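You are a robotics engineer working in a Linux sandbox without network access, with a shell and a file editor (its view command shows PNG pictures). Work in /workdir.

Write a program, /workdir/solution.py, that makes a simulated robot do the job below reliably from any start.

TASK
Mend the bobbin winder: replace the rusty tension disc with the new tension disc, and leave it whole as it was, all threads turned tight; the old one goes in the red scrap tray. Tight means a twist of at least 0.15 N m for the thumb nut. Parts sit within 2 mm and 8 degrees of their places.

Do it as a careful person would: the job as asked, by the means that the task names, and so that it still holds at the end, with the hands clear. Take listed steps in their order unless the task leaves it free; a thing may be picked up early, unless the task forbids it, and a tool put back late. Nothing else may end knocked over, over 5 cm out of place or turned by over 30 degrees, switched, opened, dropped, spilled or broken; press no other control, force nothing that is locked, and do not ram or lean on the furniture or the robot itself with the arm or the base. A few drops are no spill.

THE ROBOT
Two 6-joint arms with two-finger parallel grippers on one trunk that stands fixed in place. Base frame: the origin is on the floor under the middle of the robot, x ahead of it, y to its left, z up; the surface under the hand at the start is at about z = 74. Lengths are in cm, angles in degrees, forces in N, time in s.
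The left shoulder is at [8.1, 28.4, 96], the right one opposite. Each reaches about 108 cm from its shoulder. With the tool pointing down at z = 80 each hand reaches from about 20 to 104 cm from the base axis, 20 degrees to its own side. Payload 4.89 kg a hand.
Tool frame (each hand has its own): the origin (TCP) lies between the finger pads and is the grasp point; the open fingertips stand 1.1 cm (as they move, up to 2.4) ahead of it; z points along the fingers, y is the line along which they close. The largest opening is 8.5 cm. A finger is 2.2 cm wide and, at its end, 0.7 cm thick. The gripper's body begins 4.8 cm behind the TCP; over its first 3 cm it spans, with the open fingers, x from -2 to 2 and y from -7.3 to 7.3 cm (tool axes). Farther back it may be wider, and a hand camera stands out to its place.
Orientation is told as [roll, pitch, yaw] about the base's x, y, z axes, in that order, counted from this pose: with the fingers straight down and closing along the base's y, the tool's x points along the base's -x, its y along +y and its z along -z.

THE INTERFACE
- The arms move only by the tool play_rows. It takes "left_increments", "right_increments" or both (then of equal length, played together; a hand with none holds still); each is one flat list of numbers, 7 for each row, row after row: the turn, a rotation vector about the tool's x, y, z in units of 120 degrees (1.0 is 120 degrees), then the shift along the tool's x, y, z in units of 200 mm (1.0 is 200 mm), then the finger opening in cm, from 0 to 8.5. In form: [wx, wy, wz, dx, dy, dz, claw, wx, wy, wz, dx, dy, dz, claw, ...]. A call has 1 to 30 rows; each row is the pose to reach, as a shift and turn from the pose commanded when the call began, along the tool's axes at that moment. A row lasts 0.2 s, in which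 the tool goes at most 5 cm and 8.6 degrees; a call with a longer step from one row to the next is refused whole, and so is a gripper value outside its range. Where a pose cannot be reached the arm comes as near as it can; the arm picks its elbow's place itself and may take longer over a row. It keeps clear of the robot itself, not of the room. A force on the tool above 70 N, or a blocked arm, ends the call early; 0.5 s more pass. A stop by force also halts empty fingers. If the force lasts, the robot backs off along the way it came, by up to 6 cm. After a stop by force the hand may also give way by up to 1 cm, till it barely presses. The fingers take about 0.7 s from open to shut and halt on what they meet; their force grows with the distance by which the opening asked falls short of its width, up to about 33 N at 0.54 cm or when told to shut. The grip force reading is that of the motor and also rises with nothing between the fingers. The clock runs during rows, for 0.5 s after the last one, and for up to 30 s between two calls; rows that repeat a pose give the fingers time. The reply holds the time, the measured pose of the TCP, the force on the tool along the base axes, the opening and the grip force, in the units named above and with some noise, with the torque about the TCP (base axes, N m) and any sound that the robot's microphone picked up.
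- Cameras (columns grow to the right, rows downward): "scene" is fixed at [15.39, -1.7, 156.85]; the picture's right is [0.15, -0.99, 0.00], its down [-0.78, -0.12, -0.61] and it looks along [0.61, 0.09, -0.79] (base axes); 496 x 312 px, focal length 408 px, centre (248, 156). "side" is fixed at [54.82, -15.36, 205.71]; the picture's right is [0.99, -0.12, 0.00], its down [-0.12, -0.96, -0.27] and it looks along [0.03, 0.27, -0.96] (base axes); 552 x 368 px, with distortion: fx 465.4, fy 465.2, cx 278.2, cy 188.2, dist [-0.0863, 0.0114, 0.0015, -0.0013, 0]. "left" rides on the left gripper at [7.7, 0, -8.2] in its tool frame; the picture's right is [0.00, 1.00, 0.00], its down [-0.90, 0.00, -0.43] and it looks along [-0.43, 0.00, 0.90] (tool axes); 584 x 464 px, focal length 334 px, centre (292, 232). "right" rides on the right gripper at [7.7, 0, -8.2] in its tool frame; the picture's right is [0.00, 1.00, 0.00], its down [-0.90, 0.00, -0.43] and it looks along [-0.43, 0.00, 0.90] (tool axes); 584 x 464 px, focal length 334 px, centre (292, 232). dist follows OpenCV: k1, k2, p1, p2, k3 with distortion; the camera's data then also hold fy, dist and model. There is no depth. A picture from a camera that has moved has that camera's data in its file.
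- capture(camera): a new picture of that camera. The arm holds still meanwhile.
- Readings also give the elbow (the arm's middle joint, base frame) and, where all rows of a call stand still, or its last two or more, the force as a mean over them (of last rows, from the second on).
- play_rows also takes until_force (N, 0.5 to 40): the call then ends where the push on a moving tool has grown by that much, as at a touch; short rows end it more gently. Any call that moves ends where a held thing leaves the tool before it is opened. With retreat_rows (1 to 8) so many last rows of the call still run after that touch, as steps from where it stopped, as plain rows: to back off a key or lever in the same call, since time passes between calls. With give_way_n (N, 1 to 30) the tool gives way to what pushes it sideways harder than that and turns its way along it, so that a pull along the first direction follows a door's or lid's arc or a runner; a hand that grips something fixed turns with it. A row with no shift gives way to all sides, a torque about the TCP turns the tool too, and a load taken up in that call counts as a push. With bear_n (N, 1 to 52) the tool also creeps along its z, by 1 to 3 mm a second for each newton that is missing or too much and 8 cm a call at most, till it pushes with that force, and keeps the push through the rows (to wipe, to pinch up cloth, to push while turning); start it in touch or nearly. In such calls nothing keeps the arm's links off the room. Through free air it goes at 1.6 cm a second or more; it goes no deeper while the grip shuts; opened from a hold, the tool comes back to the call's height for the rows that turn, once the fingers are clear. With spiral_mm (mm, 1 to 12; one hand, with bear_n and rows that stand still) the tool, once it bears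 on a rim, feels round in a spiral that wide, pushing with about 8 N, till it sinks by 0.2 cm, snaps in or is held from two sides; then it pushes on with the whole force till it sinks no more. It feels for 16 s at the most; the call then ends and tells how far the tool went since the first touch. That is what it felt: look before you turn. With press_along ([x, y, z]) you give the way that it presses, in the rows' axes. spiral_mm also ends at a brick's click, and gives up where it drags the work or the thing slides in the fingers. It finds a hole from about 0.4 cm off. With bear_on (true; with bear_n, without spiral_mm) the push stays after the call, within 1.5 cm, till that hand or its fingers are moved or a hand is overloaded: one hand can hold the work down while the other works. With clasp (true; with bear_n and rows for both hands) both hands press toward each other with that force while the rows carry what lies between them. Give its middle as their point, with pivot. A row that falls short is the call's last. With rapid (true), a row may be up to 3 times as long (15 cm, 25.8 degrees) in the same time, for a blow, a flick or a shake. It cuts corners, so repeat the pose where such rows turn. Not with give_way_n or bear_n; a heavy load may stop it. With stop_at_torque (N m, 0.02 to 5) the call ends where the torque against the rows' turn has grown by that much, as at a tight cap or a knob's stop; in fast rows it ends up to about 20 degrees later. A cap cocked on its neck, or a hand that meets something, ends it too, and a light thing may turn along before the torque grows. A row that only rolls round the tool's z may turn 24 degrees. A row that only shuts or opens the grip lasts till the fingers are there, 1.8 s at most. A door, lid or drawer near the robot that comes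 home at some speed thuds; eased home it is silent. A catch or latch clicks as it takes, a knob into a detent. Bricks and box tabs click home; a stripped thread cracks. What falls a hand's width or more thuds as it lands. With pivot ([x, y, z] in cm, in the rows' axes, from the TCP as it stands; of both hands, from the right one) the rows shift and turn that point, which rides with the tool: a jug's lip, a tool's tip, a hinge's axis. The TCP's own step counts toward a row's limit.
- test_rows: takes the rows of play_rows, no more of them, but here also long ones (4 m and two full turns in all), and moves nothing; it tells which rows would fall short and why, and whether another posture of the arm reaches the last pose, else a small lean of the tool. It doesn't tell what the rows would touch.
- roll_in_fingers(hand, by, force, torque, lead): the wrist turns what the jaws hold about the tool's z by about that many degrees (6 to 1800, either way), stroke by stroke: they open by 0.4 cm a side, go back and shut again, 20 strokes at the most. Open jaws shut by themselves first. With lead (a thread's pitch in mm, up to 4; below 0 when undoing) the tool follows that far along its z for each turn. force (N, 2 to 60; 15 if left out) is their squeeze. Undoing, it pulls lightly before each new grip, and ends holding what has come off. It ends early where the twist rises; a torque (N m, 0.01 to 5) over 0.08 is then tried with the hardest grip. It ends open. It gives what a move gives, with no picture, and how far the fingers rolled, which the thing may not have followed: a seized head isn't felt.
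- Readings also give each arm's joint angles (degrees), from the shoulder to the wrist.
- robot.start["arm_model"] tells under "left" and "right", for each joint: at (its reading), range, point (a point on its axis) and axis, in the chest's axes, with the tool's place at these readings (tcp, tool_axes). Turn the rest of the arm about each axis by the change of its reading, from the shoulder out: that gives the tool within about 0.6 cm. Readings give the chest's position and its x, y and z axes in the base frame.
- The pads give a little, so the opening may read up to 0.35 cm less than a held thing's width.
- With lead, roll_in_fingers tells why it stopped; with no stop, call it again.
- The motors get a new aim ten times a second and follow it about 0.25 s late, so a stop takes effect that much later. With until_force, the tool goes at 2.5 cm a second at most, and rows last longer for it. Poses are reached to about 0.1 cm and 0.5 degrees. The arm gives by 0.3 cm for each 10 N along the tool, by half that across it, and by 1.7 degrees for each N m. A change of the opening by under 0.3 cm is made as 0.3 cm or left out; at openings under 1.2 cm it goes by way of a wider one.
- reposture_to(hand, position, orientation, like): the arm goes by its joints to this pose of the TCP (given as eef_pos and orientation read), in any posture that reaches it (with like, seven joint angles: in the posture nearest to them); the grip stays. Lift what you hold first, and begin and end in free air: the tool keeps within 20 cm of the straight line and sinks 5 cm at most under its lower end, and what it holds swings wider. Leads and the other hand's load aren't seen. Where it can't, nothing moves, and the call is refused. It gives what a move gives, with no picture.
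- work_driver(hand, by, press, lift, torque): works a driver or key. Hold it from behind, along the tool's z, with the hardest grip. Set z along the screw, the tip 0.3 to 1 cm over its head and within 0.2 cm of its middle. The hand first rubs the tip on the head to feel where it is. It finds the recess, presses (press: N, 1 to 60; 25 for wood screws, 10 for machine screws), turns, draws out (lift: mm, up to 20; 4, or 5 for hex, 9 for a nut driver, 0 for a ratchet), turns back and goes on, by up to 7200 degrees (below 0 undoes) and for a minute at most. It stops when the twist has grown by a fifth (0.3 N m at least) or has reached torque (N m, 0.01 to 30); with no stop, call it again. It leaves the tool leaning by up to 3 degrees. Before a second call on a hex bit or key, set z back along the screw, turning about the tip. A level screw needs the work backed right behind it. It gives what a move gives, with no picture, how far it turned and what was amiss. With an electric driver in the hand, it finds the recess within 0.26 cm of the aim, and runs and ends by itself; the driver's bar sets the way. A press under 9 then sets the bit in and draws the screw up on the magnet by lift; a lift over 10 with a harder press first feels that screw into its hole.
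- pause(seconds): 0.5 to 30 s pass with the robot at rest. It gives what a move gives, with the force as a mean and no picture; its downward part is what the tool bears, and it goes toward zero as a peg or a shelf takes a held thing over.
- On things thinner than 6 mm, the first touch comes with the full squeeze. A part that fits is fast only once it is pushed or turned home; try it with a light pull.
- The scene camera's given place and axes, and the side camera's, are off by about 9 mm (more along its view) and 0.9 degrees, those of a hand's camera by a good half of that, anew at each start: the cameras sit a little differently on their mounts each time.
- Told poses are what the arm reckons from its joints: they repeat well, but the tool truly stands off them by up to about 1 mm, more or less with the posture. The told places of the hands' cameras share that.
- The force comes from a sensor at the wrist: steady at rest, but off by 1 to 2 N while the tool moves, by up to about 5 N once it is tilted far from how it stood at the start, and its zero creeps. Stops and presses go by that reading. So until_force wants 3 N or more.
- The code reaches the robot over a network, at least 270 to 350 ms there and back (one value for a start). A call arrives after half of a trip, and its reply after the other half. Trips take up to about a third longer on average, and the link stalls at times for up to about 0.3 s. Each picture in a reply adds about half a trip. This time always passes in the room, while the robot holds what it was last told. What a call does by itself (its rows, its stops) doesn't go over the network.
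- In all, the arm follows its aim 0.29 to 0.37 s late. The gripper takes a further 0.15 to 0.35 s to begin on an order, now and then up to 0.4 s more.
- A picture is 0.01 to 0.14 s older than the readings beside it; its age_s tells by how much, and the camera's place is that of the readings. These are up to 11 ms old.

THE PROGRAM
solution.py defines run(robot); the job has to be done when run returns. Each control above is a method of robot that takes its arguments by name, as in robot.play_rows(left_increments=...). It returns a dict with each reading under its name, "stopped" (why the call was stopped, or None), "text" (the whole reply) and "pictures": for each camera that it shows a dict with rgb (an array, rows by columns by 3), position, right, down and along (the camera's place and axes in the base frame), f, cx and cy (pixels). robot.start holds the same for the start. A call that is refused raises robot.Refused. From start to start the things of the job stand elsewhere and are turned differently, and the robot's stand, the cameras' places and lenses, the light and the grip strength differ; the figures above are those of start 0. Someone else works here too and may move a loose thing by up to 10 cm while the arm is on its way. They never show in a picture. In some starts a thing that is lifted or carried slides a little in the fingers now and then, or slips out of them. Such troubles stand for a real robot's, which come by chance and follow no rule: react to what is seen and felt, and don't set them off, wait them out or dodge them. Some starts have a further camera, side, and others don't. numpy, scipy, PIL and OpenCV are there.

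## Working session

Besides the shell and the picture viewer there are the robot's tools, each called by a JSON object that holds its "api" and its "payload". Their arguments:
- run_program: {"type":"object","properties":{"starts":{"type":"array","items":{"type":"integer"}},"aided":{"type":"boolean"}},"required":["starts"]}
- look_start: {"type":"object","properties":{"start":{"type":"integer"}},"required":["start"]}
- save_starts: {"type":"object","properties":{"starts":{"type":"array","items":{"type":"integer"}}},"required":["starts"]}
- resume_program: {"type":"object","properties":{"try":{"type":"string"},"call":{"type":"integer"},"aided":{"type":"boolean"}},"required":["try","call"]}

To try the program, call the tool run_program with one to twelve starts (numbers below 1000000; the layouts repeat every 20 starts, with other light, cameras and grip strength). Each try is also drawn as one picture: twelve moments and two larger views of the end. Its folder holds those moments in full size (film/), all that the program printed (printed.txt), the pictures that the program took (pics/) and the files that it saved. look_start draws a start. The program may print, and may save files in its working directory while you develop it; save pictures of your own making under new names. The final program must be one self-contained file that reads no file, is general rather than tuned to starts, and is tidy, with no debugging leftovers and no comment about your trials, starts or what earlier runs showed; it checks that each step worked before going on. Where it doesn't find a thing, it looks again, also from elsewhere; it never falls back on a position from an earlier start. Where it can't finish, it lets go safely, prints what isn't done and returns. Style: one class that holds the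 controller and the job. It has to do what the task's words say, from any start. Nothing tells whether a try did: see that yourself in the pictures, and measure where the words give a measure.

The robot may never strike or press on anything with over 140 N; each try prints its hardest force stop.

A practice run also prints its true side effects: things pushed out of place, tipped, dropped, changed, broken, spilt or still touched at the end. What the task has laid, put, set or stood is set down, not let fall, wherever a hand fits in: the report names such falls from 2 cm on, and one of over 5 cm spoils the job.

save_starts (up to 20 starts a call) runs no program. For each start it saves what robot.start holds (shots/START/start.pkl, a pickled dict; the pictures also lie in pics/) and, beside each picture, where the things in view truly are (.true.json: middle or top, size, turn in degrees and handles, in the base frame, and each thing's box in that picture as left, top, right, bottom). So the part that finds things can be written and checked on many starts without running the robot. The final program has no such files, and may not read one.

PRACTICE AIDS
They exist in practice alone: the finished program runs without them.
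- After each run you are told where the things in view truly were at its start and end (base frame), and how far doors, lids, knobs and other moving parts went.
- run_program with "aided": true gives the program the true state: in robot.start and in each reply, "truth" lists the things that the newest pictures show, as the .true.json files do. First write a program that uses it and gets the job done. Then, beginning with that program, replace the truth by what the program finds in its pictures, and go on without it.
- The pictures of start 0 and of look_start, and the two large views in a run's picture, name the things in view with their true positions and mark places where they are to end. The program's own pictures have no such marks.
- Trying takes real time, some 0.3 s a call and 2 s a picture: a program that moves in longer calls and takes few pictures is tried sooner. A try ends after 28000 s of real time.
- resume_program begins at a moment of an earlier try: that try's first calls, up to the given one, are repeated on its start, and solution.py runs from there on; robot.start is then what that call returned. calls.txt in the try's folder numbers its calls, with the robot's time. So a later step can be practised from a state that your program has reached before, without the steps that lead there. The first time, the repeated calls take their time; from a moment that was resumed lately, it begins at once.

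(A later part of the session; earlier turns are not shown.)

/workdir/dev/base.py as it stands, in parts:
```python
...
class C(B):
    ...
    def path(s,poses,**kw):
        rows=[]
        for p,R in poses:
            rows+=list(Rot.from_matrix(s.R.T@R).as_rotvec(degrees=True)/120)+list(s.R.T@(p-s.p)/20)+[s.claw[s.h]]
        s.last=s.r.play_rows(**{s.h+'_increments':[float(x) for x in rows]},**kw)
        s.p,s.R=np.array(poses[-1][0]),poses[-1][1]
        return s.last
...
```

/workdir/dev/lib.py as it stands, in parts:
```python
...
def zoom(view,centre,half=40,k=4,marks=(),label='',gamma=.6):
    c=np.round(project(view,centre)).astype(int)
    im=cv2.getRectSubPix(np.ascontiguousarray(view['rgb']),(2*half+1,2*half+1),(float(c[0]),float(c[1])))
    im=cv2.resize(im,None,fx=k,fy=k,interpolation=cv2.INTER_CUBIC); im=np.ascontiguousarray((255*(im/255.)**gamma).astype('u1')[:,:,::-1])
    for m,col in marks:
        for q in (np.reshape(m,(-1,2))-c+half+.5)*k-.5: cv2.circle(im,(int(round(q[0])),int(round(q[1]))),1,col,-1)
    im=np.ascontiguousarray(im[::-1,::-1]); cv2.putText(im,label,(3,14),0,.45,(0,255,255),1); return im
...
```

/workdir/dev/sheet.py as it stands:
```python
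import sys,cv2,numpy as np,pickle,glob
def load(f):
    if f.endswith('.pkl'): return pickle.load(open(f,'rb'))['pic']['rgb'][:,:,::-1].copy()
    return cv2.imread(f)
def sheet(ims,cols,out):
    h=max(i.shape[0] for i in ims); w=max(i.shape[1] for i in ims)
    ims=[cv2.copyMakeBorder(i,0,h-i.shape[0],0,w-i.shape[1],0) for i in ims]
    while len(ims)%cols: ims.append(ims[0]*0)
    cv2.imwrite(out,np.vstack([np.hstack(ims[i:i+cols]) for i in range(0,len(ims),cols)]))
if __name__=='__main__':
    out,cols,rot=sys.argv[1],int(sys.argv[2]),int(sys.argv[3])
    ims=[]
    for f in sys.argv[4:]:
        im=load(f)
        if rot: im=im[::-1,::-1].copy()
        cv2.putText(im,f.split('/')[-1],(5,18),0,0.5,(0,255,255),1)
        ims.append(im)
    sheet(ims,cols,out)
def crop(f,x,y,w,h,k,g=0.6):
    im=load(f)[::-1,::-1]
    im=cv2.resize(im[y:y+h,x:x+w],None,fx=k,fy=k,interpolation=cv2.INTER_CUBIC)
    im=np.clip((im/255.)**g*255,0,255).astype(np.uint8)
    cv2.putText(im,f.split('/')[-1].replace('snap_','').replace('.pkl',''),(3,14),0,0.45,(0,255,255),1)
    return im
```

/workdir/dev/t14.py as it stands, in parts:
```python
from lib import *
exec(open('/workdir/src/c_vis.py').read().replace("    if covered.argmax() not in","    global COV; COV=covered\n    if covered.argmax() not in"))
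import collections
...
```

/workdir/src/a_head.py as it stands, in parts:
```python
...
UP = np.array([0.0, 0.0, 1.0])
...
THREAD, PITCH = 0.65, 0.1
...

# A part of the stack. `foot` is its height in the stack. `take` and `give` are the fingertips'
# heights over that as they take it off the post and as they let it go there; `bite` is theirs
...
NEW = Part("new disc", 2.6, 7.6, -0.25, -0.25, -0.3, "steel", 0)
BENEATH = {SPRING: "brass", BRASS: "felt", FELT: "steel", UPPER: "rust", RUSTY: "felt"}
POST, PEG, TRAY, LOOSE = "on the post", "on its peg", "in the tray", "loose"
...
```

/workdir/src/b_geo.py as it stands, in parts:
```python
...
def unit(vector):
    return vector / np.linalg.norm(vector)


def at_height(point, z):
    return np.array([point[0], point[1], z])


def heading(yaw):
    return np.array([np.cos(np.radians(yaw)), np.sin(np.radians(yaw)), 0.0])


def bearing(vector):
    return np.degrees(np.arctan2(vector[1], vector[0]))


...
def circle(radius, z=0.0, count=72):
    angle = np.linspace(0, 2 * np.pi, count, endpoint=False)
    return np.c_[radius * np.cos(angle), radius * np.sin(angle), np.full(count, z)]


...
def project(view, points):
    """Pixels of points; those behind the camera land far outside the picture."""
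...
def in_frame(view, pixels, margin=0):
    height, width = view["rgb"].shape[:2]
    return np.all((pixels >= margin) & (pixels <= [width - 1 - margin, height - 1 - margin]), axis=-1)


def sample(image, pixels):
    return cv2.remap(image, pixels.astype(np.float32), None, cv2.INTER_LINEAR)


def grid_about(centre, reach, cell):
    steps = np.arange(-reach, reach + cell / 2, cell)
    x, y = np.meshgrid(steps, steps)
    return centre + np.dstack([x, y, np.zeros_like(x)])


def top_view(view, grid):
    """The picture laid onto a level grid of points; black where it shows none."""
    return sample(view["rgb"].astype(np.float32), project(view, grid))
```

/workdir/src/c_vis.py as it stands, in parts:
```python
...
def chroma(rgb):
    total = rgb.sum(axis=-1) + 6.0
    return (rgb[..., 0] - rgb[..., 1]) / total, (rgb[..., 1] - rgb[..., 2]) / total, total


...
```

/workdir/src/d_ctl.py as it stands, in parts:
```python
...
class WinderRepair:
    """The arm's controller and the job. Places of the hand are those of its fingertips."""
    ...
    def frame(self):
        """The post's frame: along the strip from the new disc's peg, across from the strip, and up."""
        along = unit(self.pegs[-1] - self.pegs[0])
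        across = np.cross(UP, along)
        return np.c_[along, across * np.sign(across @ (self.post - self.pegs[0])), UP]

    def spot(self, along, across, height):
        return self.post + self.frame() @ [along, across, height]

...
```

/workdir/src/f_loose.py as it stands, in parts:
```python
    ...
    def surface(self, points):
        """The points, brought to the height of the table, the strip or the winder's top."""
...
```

View /workdir/v/a.png

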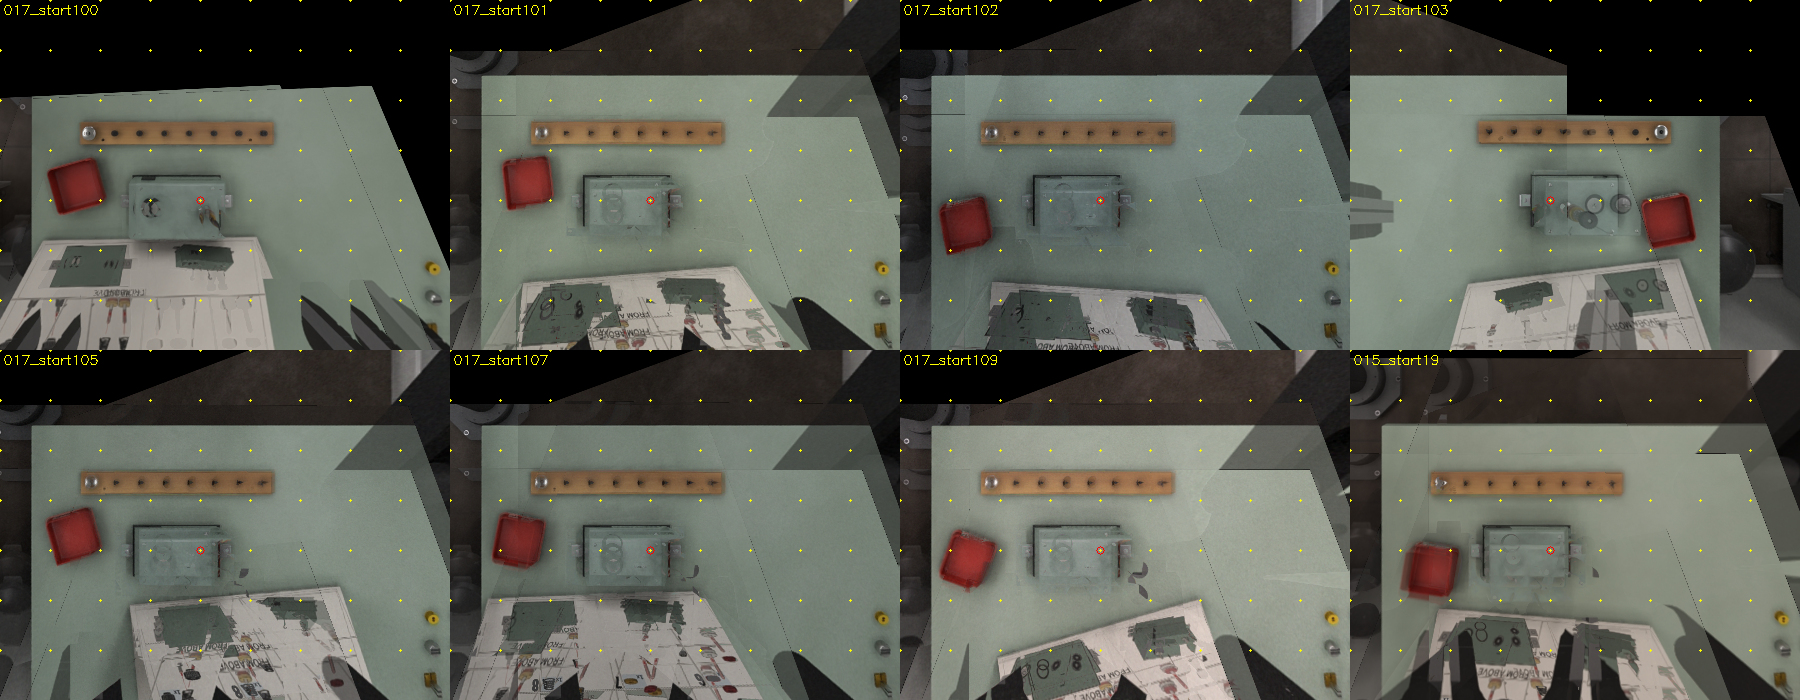

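```bash
cd /workdir; python3 - <<'E'
s=open('src/a_head.py').read()
a=s.index('# A part of the stack.'); b=s.index('BENEATH =')
s=s[:a]+'''# The parts' shapes: convex pieces of (radius, height) rings, counted from the middle of the widest band.
KNURL_ON_BOSS = ((1.22, -0.4), (1.22, 0.3), (1.12, 0.4)), ((0.7, -1.0), (0.7, -0.4))
CONE = (((0.9, -0.15), (0.92, 0.0), (0.62, 1.22)),)
DOME_DOWN = (((0.55, -0.25), (1.3, -0.04), (1.3, 0.05)),)
DOME_UP = (((1.3, -0.05), (1.3, 0.04), (0.55, 0.25)),)
WIDE_RING, NARROW_RING = ((((radius, -0.2), (radius, 0.2)),) for radius in (1.15, 1.0))

# A part of the stack. `foot` is its height in the stack. `take` and `give` are the fingertips'
# heights over that as they take it off the post and as they let it go there; `bite` is theirs
# over its foot on a peg. A `sided` part has to go back the right way up.
Part = namedtuple("Part", "name width foot take give bite tint peg body sided")
NUT = Part("thumb nut", 2.46, 10.4, 0.4, 0.4 + THREAD, 0.4, "steel", 6, KNURL_ON_BOSS, True)
SPRING = Part("spring", 1.8, 9.0, -0.02, 0.1, -0.3, "steel", 5, CONE, True)
BRASS = Part("brass washer", 2.26, 8.6, -0.2, -0.25, -0.3, "brass", 4, WIDE_RING, False)
FELT = Part("felt washer", 1.97, 8.2, 0.1, 0.1, -0.3, "felt", 3, NARROW_RING, False)
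UPPER = Part("upper disc", 2.6, 7.9, -0.1, 0.0, -0.3, "steel", 2, DOME_DOWN, True)
RUSTY = Part("rusty disc", 2.6, 7.6, -0.25, None, -0.3, "rust", 1, DOME_UP, False)
NEW = Part("new disc", 2.6, 7.6, -0.25, -0.25, -0.3, "steel", 0, DOME_UP, True)
'''+s[b:]
open('src/a_head.py','w').write(s)
open('src/c_vis.py','a').write('''

def tipped(body, axis):
    """The pieces of a turned body as clouds of points, with its axis pointing this way."""
    turn = Rotation.from_euler("yz", [np.degrees(np.arccos(np.clip(axis[2], -1, 1))), bearing(axis)], degrees=True)
    return [turn.apply(np.vstack([circle(*ring, 36) for ring in piece])) for piece in body]


def depth_below(body, axis):
    return -np.vstack(tipped(body, axis))[:, 2].min()


def edge_field(image):
    """At each pixel a vector: the strength of the edge there, along twice its direction."""
    image = cv2.GaussianBlur(image, (0, 0), 1.5)
    across, down = (np.atleast_3d(cv2.Sobel(image, -1, *order)) for order in ((1, 0), (0, 1)))
    field = np.dstack([(across ** 2 - down ** 2).sum(axis=2), (2 * across * down).sum(axis=2)])
    return field / np.sqrt(np.linalg.norm(field, axis=2, keepdims=True) + 1e-9)


def shades(rgb):
    """Brightness and colour, on scales where a step of either shows about as well."""
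    red, yellow, total = chroma(rgb.astype(np.float32))
    return np.dstack([np.log(total + 30), 5 * red, 5 * yellow])


def outline_match(view, body, place, axes, shifts):
    """How well a body's outline lies on the picture's edges, for each axis and each shift from `place`."""
    pixel = project(view, place)
    scale = 25 * np.linalg.norm(place - view["origin"]) / view["f"]
    half, size = 45, 45 + int(40 * np.abs(shifts).max())
    patch = sample(view["rgb"].astype(np.float32), pixel + grid_about(np.zeros(3), size, 1.0)[..., :2] / scale)
    field = edge_field(shades(patch))
    strength = np.linalg.norm(field, axis=2, keepdims=True) + 1e-6
    field *= np.log1p(strength / 0.05) / strength
    spots = (project(view, place + shifts) - pixel) * scale + size - half
    scores = []
    for axis in axes:
        mask = np.zeros((8 * half + 4, 8 * half + 4), np.float32)
        for piece in tipped(body, axis):
            corners = 4 * ((project(view, place + piece) - pixel) * scale + half) + 1.5
            cv2.fillConvexPoly(mask, cv2.convexHull(np.round(corners).astype(np.int32)), 1.0)
        model = edge_field(cv2.resize(mask, None, fx=0.25, fy=0.25, interpolation=cv2.INTER_AREA))
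        match = cv2.matchTemplate(field, model / np.linalg.norm(model, axis=2).sum(), cv2.TM_CCORR)
        scores.append(sample(match, spots))
    return np.array(scores)


def fit_pose(views, body, place, floor):
    """(score, middle, axis) of a turned body that lies near `place`, on or a little over the height `floor`."""
    axes = [np.sin(tilt) * heading(yaw) + np.cos(tilt) * UP for tilt in np.radians(np.arange(0, 181, 15))
            for yaw in np.linspace(0, 360, int(23 * np.sin(tilt)) + 1, endpoint=False)]
    place = at_height(place, floor + 0.8)
    for reach, cell, spread in ((1.6, 0.08, None), (0.6, 0.04, None), (0.2, 0.02, 0.08), (0.1, 0.01, 0.04)):
        if spread:
            side = unit(np.cross(axis, heading(bearing(axis) + 90)))
            axes = [unit(axis + spread * (i * side + j * np.cross(axis, side))) for i in range(-2, 3) for j in range(-2, 3)]
        level = grid_about(np.zeros(3), reach, cell).reshape(-1, 3)
        shifts = level + np.linspace(-0.6, 0.6, 25)[:, None, None] * reach * UP
        scores = np.mean([outline_match(view, body, place, axes, shifts) for view in views], axis=0)
        aloft = place[2] + shifts[:, :1, 2] - floor - np.array([depth_below(body, axis) for axis in axes])[:, None, None]
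        scores *= 1 - 0.15 * np.clip(aloft, 0, 1) + np.minimum(aloft + 0.05, 0)
        best = np.unravel_index(scores.argmax(), scores.shape)
        axis, place = axes[best[0]], place + shifts[best[1:]]
    return scores[best], place, axis
''')
E
cd dev; cat > t18.py <<'E'
from lib import *
PARTS={p.name:p for p in (NUT,SPRING,BRASS,FELT,UPPER,RUSTY,NEW)}
rng=np.random.default_rng(0); ims=[]
def overlay(v,P,c,ax,lab):
    m=[(cv2.convexHull(project(v,c+q).astype('f4'))[:,0],(0,255,0)) for q in tipped(P.body,ax)]
    return zoom(v,c,38,2,m,lab,gamma=.7)
if __name__=='__main__':
 for n in range(7):
  for r in (17,18,22,32):
    f=f'../runs/016_start{r}/drop{n}.pkl'
    if not os.path.exists(f): continue
    D=pickle.load(open(f,'rb'))
    if not D['views']: continue
    job=WinderRepair.__new__(WinderRepair); job.post,job.pegs=D['post'],D['pegs']
    P=PARTS[D['part']]; c=np.array(D['truth']['centre']); floor=job.surface(c)[2]
    t0=time.time(); s,m,ax=fit_pose(D['views'],P.body,c+rng.uniform(-.8,.8,3),floor)
    print(r,P.name[:6],'true',D['truth']['tilt'],'fit %.0f'%np.degrees(np.arccos(ax[2])),'s %.2f'%s,(m-c).round(2),'aloft %.2f'%(m[2]-floor-depth_below(P.body,ax)),'%.0fs'%(time.time()-t0))
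    ims+=[overlay(v,P,m,ax,f'{r}.{n}') for v in D['views']]
 sheet(ims,12,'/workdir/v/a.png')
E
python3 t18.py
```

```text
17 thumb  true 180 fit 174 s 2.64 [ 0.02 -0.17 -0.2 ] aloft -0.00 4s
18 thumb  true 0 fit 0 s 2.05 [-0.01 -0.02  0.24] aloft -0.04 4s
22 thumb  true 0 fit 2 s 2.38 [ 0.01 -0.07  0.27] aloft -0.02 4s
32 thumb  true 13 fit 12 s 2.26 [ 0.06 -0.09  0.22] aloft -0.01 4s
17 spring true 0 fit 2 s 1.79 [-0.03 -0.23 -0.5 ] aloft 0.03 3s
18 spring true 0 fit 2 s 1.83 [ 0.   -0.02 -0.47] aloft 0.06 3s
22 spring true 0 fit 2 s 1.79 [-0.04 -0.12 -0.5 ] aloft 0.05 3s
17 brass  true 0 fit 5 s 2.65 [-0.01 -0.15  0.08] aloft -0.00 3s
18 brass  true 180 fit 7 s 2.28 [ 0.   -0.03  0.11] aloft -0.01 3s
22 brass  true 0 fit 5 s 3.42 [ 0.05 -0.14  0.06] aloft -0.00 3s
32 brass  true 0 fit 92 s 1.01 [ 1.49  1.55 -4.2 ] aloft 0.24 3s
17 felt w true 0 fit 8 s 4.11 [-0.02 -0.13  0.13] aloft 0.01 3s
18 felt w true 180 fit 11 s 4.07 [0.04 0.   0.17] aloft -0.00 3s
22 felt w true 0 fit 7 s 3.66 [ 0.01 -0.13  0.07] aloft -0.01 3s
32 felt w true 90 fit 92 s 3.99 [ 0.07 -0.06  0.  ] aloft 0.09 3s
17 upper  true 0 fit 2 s 2.12 [-0.06 -0.08  0.32] aloft 0.17 3s
18 upper  true 0 fit 3 s 2.10 [ 0.05 -0.07  0.23] aloft 0.07 3s
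22 upper  true 0 fit 5 s 2.10 [ 0.06 -0.12  0.26] aloft 0.10 3s
32 upper  true 0 fit 3 s 1.94 [ 0.06 -0.12  0.12] aloft 0.04 3s
17 rusty  true 180 fit 180 s 3.51 [ 0.03 -0.11 -0.02] aloft -0.05 4s
22 rusty  true 180 fit 180 s 2.74 [-0.03 -0.08  0.  ] aloft -0.01 4s
17 new di true 171 fit 11 s 1.49 [-0.01 -0.2  -0.12] aloft -0.01 3s
22 new di true 0 fit 176 s 1.79 [ 0.04 -0.17  0.26] aloft 0.11 3s
```

```bash
cd /workdir; python3 - <<'E'
s=open('src/c_vis.py').read()
a=s.index('        mask = np.zeros((8 * half'); b=s.index('        match = cv2.matchTemplate')
s=s[:a]+'''        bore = [((BORE, z),) for z in (min(heights), max(heights))]
        solid, mouths = ([filled(piece) for piece in tipped(pieces, axis)] for pieces in (body, bore))
        model = edge_field(np.max(solid, axis=0) - np.min(mouths, axis=0))
'''+s[b:]
s=s.replace('''    scores = []
    for axis in axes:
''','''    heights = [z for piece in body for _, z in piece]

    def filled(piece):
        mask = np.zeros((8 * half + 4, 8 * half + 4), np.float32)
        corners = 4 * ((project(view, place + piece) - pixel) * scale + half) + 1.5
        cv2.fillConvexPoly(mask, cv2.convexHull(np.round(corners).astype(np.int32)), 1.0)
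        return cv2.resize(mask, None, fx=0.25, fy=0.25, interpolation=cv2.INTER_AREA)

    scores = []
    for axis in axes:
''')
s=s.replace("scores *= 1 - 0.15 * np.clip(aloft, 0, 1) + np.minimum(aloft + 0.05, 0)","level = np.abs(np.array(axes)[:, 2, None, None]) > 0.999\n        scores *= 1 + 0.04 * level - 0.2 * np.clip(aloft - 0.15, 0, 1) + np.minimum(aloft + 0.1, 0)").replace("level = grid_about(np.zeros(3), reach, cell).reshape(-1, 3)\n        shifts = level + ","shifts = grid_about(np.zeros(3), reach, cell).reshape(-1, 3) + ")
open('src/c_vis.py','w').write(s)
s=open('src/a_head.py').read()
s=s.replace("# A part of the stack.","BORE = 0.34\n\n# A part of the stack.").replace("(1.15, 1.0))\n\nBORE","(1.15, 1.0))\nBORE")
open('src/a_head.py','w').write(s)
E
cd dev; python3 t18.py
```

```text
17 thumb  true 180 fit 178 s 2.77 [ 0.02 -0.17 -0.19] aloft 0.09 4s
18 thumb  true 0 fit 2 s 2.14 [-0.01 -0.02  0.21] aloft -0.10 4s
22 thumb  true 0 fit 0 s 2.48 [ 0.01 -0.07  0.27] aloft 0.01 4s
32 thumb  true 13 fit 2 s 2.32 [ 0.06 -0.09  0.11] aloft -0.02 4s
17 spring true 0 fit 0 s 1.86 [-0.03 -0.23 -0.51] aloft 0.06 4s
18 spring true 0 fit 0 s 1.92 [ 0.   -0.02 -0.45] aloft 0.12 4s
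22 spring true 0 fit 2 s 1.88 [-0.04 -0.12 -0.47] aloft 0.08 4s
17 brass  true 0 fit 2 s 2.68 [-0.   -0.13  0.12] aloft 0.09 4s
18 brass  true 180 fit 2 s 2.29 [-0.02 -0.03  0.16] aloft 0.13 4s
22 brass  true 0 fit 2 s 3.57 [ 0.05 -0.12  0.12] aloft 0.11 3s
32 brass  true 0 fit 92 s 1.03 [ 1.5   1.56 -4.26] aloft 0.18 4s
17 felt w true 0 fit 2 s 4.31 [-0.03 -0.14  0.13] aloft 0.11 4s
18 felt w true 180 fit 2 s 4.19 [0.06 0.   0.13] aloft 0.11 4s
22 felt w true 0 fit 2 s 3.82 [ 0.01 -0.13  0.08] aloft 0.08 4s
32 felt w true 90 fit 92 s 4.04 [ 0.07 -0.06  0.03] aloft 0.12 4s
17 upper  true 0 fit 2 s 2.23 [-0.06 -0.08  0.31] aloft 0.16 4s
18 upper  true 0 fit 2 s 2.24 [ 0.03 -0.05  0.32] aloft 0.16 4s
22 upper  true 0 fit 2 s 2.18 [ 0.06 -0.12  0.26] aloft 0.13 4s
32 upper  true 0 fit 0 s 2.08 [ 0.06 -0.08  0.2 ] aloft 0.15 4s
17 rusty  true 180 fit 0 s 3.61 [ 0.03 -0.11 -0.04] aloft 0.13 4s
22 rusty  true 180 fit 0 s 2.71 [-0.03 -0.12 -0.06] aloft 0.13 4s
17 new di true 171 fit 11 s 1.65 [-0.03 -0.16 -0.02] aloft 0.09 4s
22 new di true 0 fit 178 s 1.90 [ 0.04 -0.17  0.28] aloft 0.15 4s
```

View /workdir/v/a.png

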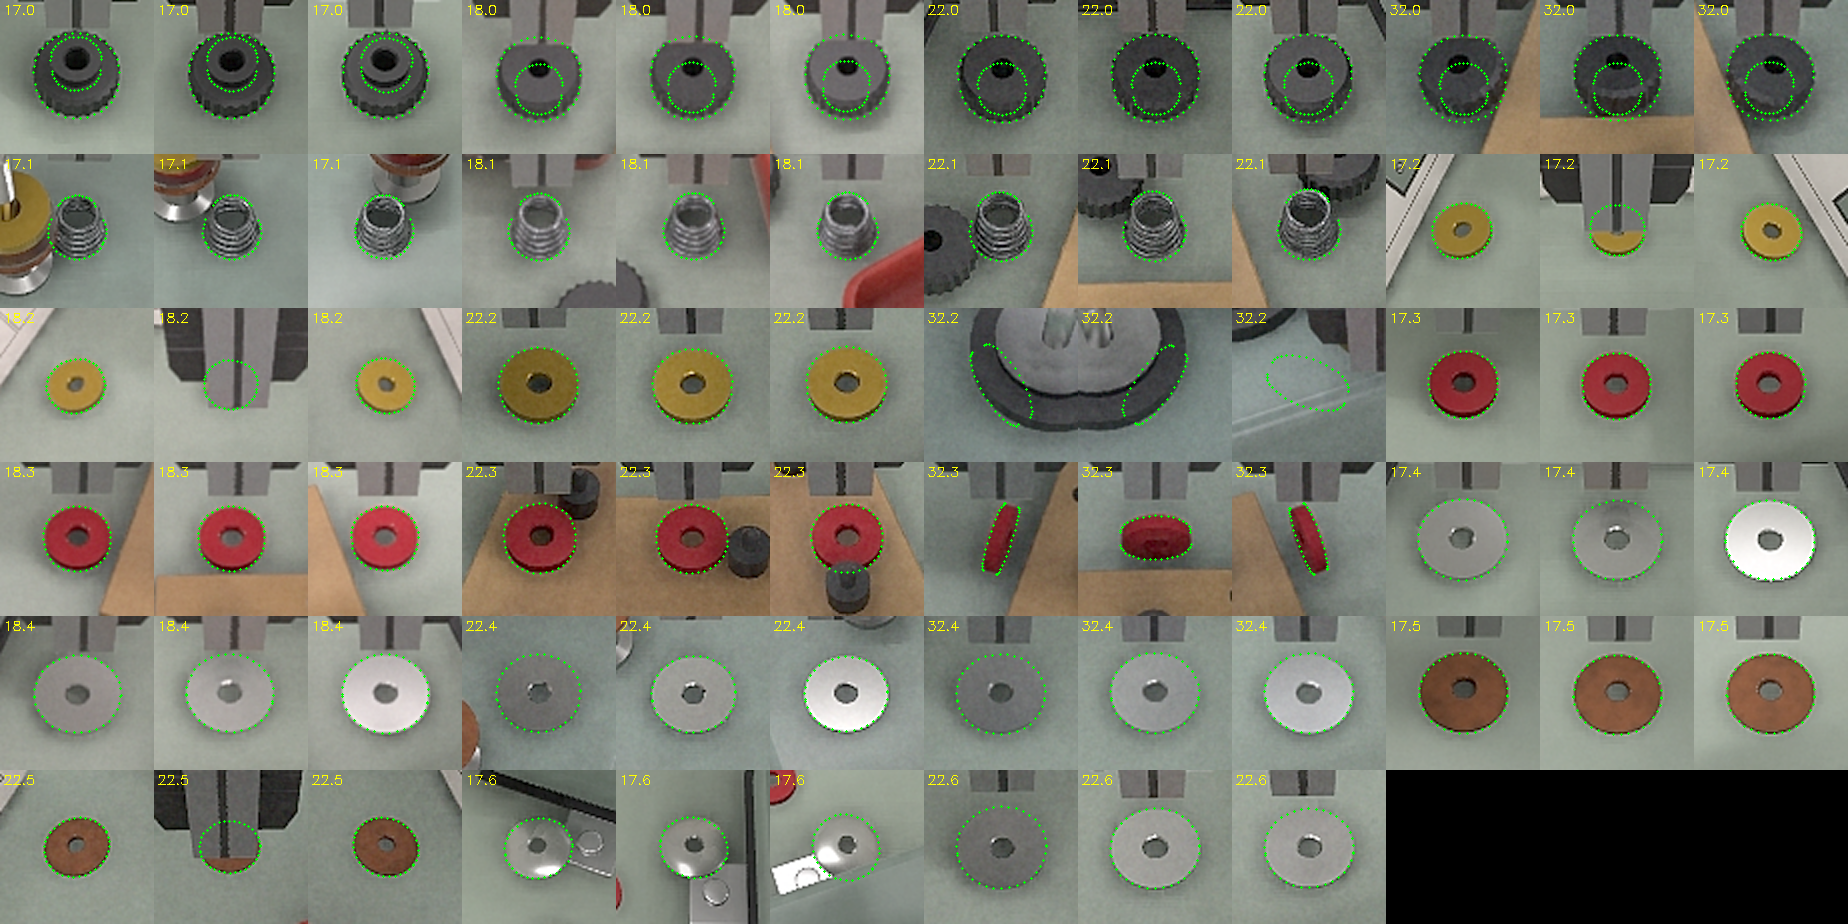

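```bash
cd /workdir; sed -i 's/scores \*= 1 + 0.04 \* level - 0.2 \* np.clip(aloft - 0.15, 0, 1) + np.minimum(aloft + 0.1, 0)/scores *= 1 + 0.02 * level - 0.2 * np.clip(aloft - 0.2, 0, 1) + np.minimum(aloft + 0.05, 0)/' src/c_vis.py; cat >> src/c_vis.py <<'E'


def new_spots(before, after, grid, hidden):
    """How much a patch of a part's size has changed at each grid point, between two views from one stand.

    The (centre, radius) balls in `hidden` are left out.
    """
    old, new = (cv2.GaussianBlur(shades(top_view(view, grid)), (0, 0), 1.0) for view in (before, after))
    pixels = project(after, grid)
    shown = in_frame(before, project(before, grid), 8) & in_frame(after, pixels, 8)
    new -= np.median((new - old)[shown], axis=0)
    near = np.ones((3, 3))
    change = np.linalg.norm(new - np.clip(new, cv2.erode(old, near), cv2.dilate(old, near)), axis=2)
    for centre, radius in hidden:
        reach = radius * after["f"] / np.linalg.norm(centre - after["origin"])
        shown &= np.linalg.norm(pixels - project(after, centre), axis=2) > reach
    change = np.minimum(change, 0.3) * shown
    return np.maximum(cv2.GaussianBlur(change, (0, 0), 4) - 1.5 * cv2.GaussianBlur(change, (0, 0), 14), 0)


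def peaks(score, grid, count, floor):
    """The grid points of a score's highest separate peaks."""
    tops = np.argwhere((score >= cv2.dilate(score, np.ones((25, 25)))) & (score > floor))
    return [grid[tuple(top)] for top in sorted(tops, key=lambda top: -score[tuple(top)])[:count]]
E
cd dev; cat > t19.py <<'E'
from lib import *
PARTS=(NUT,SPRING,BRASS,FELT,UPPER,RUSTY,NEW)
for r in (17,18,22,24,27,32):
  for n in range(7):
    f=f'../runs/016_start{r}/drop{n}.pkl'
    if not os.path.exists(f): continue
    D=pickle.load(open(f,'rb'))
    job=WinderRepair.__new__(WinderRepair); job.post,job.pegs=D['post'],D['pegs']
    t0=time.time()
    grid=job.surface(grid_about(job.spot(3,-3,0),48,.15))+.5*UP
    hidden=[(job.spot(0,0,h),1.6) for h in np.arange(7.5,12,1.0)]+[(job.pegs[0],1.6)]
    S=np.sort([new_spots(a,b,grid,hidden) for a,b in zip(D['refs'],D['now'])],axis=0)
    score=S[-2]+.3*S[-1]
    ps=peaks(score,grid,4,.005); F=job.frame()
    tr=D['truth'] and ((np.array(D['truth']['centre'])-job.post)@F).round(1)
    print(r,D['part'][:6],tr,*['%s %.3f'%(((p-job.post)@F)[:2].round(1),score[np.all(grid==p,-1)][0]) for p in ps])
print(time.time()-t0)
E
python3 t19.py
```

```text
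17 thumb  [ 8.6 -7.2  0.7] [ 8.5 -7. ] 0.178 [-2.5  0.6] 0.037 [10.1 57.8] 0.035 [14.  44.1] 0.033
17 spring [-1.5 -1.5  6. ] [-1.8 -1.4] 0.228 [ 9.2 27.7] 0.041 [-20.5  29.5] 0.040 [-1.2 44.8] 0.028
17 brass  [-4.7 11.4  0.2] [-4.9 11.4] 0.221 [-19.6  42.3] 0.035 [ 9.5 44.9] 0.034 [-1.2 44.2] 0.031
17 felt w [ 9.8 -0.1  0.2] [ 9.6 -0. ] 0.235 [-18.1  40.2] 0.050 [-6.1 32. ] 0.046 [-1.1 44.3] 0.035
17 upper  [-10.   -8.1   0.1] [-10.3  -8. ] 0.215 [26.8 28.3] 0.034 [21.  19.1] 0.029 [ 46.1 -16.1] 0.027
17 rusty  [18.9 -7.   0.2] [18.7 -7. ] 0.232 [-3.3 31.3] 0.062 [ 9.3 45.6] 0.045 [ 9.8 40.7] 0.023
17 new di [6.1 1.8 0.4] [6.4 1.7] 0.145 [-20.4 -12.5] 0.077 [10.1 57.8] 0.024 [-2.4 32.3] 0.020
18 thumb  [14.6 -8.5  0.7] [14.8 -8.2] 0.157 [-42.1  19.9] 0.056 [ 3.5 37.9] 0.044 [-16.8  45.1] 0.044
18 spring [17.2 -6.   0.7] [17.1 -5.9] 0.212 [11.9 45.2] 0.077 [15.6 37.9] 0.067 [-10.8  25.9] 0.064
18 brass  [-0.4 12.1  0.2] [-0.4 12.1] 0.221 [-36.2  25.7] 0.085 [-23.7  13.6] 0.083 [15.8 37.9] 0.068
18 felt w [-12.   -9.9   0.2] [-12.   -9.9] 0.238 [-16.7  32.5] 0.067 [-17.   44.9] 0.060 [ 4.2 51.2] 0.057
18 upper  [-2.  -8.   0.1] [-2. -8.] 0.201 [13.5 36.5] 0.087 [ 3.1 29.3] 0.065 [-17.4  25.8] 0.048
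18 rusty  None [-9.7 -8.1] 0.233 [11.3 45.4] 0.044 [35.7 32.2] 0.042 [-7.2 47.6] 0.035
22 thumb  [-9.8 -8.   0.7] [-10.1  -7.8] 0.161 [-30.6  40.5] 0.056 [11.9 43.2] 0.039 [45.8 31.3] 0.031
22 spring [-11.3  -9.5   0.7] [-11.4  -9.4] 0.217 [-16.6  43.1] 0.044 [-29.4  39.8] 0.040 [-22.9   5.1] 0.030
22 brass  [ 17.8 -16.    0.2] [ 17.5 -15.8] 0.210 [-16.8  42.6] 0.036 [-29.8   9.2] 0.031 [-13.5  -2.2] 0.030
22 felt w [  4. -13.   1.] [  4.  -12.9] 0.237 [13.1 30.3] 0.036 [-16.5  43.1] 0.033 [45.8 25.2] 0.031
22 upper  [-3.1 -2.   5.4] [-3.1 -1.9] 0.198 [ 17.7 -15.9] 0.051 [-5.1 45. ] 0.038 [-11.4  -9.1] 0.031
22 rusty  [-19.3  12.4   0.2] [-19.3  12.3] 0.218 [-16.9  42. ] 0.035 [-13.5   3.9] 0.031 [45.6 25.2] 0.028
22 new di [11.3 -7.   0.1] [11.4 -7.1] 0.177 [-20.  -13.3] 0.067 [22.8 20.1] 0.042 [16.2  5.7] 0.041
24 thumb  None [ 25.8 -15.2] 0.169 [-5.9 20.6] 0.070 [23.8 22.7] 0.063 [-9.6 35.1] 0.033
24 spring None [-2.7 -7.9] 0.224 [ 8.2 43.6] 0.063 [-20.1  41.8] 0.060 [15.4 37.4] 0.030
24 brass  None [-11.1  -8.2] 0.202 [ 8.2 43.6] 0.052 [11.  33.2] 0.042 [-19.9  42. ] 0.036
24 felt w None [12.  -6.9] 0.237 [ 8.1 43.9] 0.037 [-6.4 21.1] 0.034 [-21.2  19.7] 0.027
24 upper  None [-0.1  8.1] 0.196 [ 8.2 44. ] 0.057 [-4.5 20.9] 0.035 [16.  37.9] 0.034
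24 rusty  None [-8.  -8.1] 0.234 [ 8.1 42.8] 0.028 [12.5 50.8] 0.023 [-1.   1.2] 0.020
24 new di None [  4.3 -13. ] 0.240 [-20.4 -12.4] 0.068 [-20.4  41.5] 0.026 [ 8.1 44.3] 0.023
27 thumb  None [-17.6 -19.6] 0.176 [ 8.6 37.4] 0.074 [12.5 41.3] 0.039 [-9.4 -0.4] 0.029
27 spring None [-10.9  -8.6] 0.218 [-23.   38.9] 0.043 [ 8.6 37.2] 0.030 [31.  -7.8] 0.027
27 brass  None [8.2 0.1] 0.228 [-10.1  40.6] 0.063 [10.4 39.9] 0.041 [-0. 42.] 0.036
27 felt w None [-2.1 -7.9] 0.235 [-22.7  39.2] 0.071 [-15.   31.7] 0.055 [ 8.9 51.9] 0.047
27 upper  None [-10.7  -9.1] 0.178 [-8.7 41.5] 0.057 [-14.9  31.8] 0.045 [-4.4 39.7] 0.039
27 rusty  None [ 0.8 -2.5] 0.230 [ 4.3 -0.2] 0.146 [-21.4  37.7] 0.039 [30.8 17.8] 0.024
27 new di None [  4.6 -13.1] 0.239 [-20.1 -13. ] 0.077 [10.3 39.8] 0.050 [ 3.8 33.3] 0.037
32 thumb  [ 10.8 -10.2   0.9] [10.  -9.8] 0.167 [-16.9  45. ] 0.038 [-21.3  45. ] 0.036 [ 1.4 20. ] 0.033
32 spring [-36.8 -31.7 -73.2] [10.2 40.6] 0.048 [27. -5.] 0.046 [-21.4  45. ] 0.045 [ 0.8 20.1] 0.033
32 brass  [11.6  1.9  5.6] [15.8  4.8] 0.169 [11.4  3.6] 0.047 [11.1 -9.6] 0.033 [-19.6  22.4] 0.027
32 felt w [-11.8 -10.5   1.1] [-11.9 -10.3] 0.209 [14.7 45. ] 0.079 [-17.2  45. ] 0.040 [ 8.1 25.6] 0.031
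32 upper  [ -5.  -19.1   0.2] [ -5.1 -18.9] 0.210 [14.9 45. ] 0.062 [-19.8  20.7] 0.045 [14.6 41.7] 0.029
32 rusty  None [-6.4 15.6] 0.222 [-21.3  45. ] 0.049 [-17.1  41.1] 0.046 [44.4  3. ] 0.026
0.824608564376831
```

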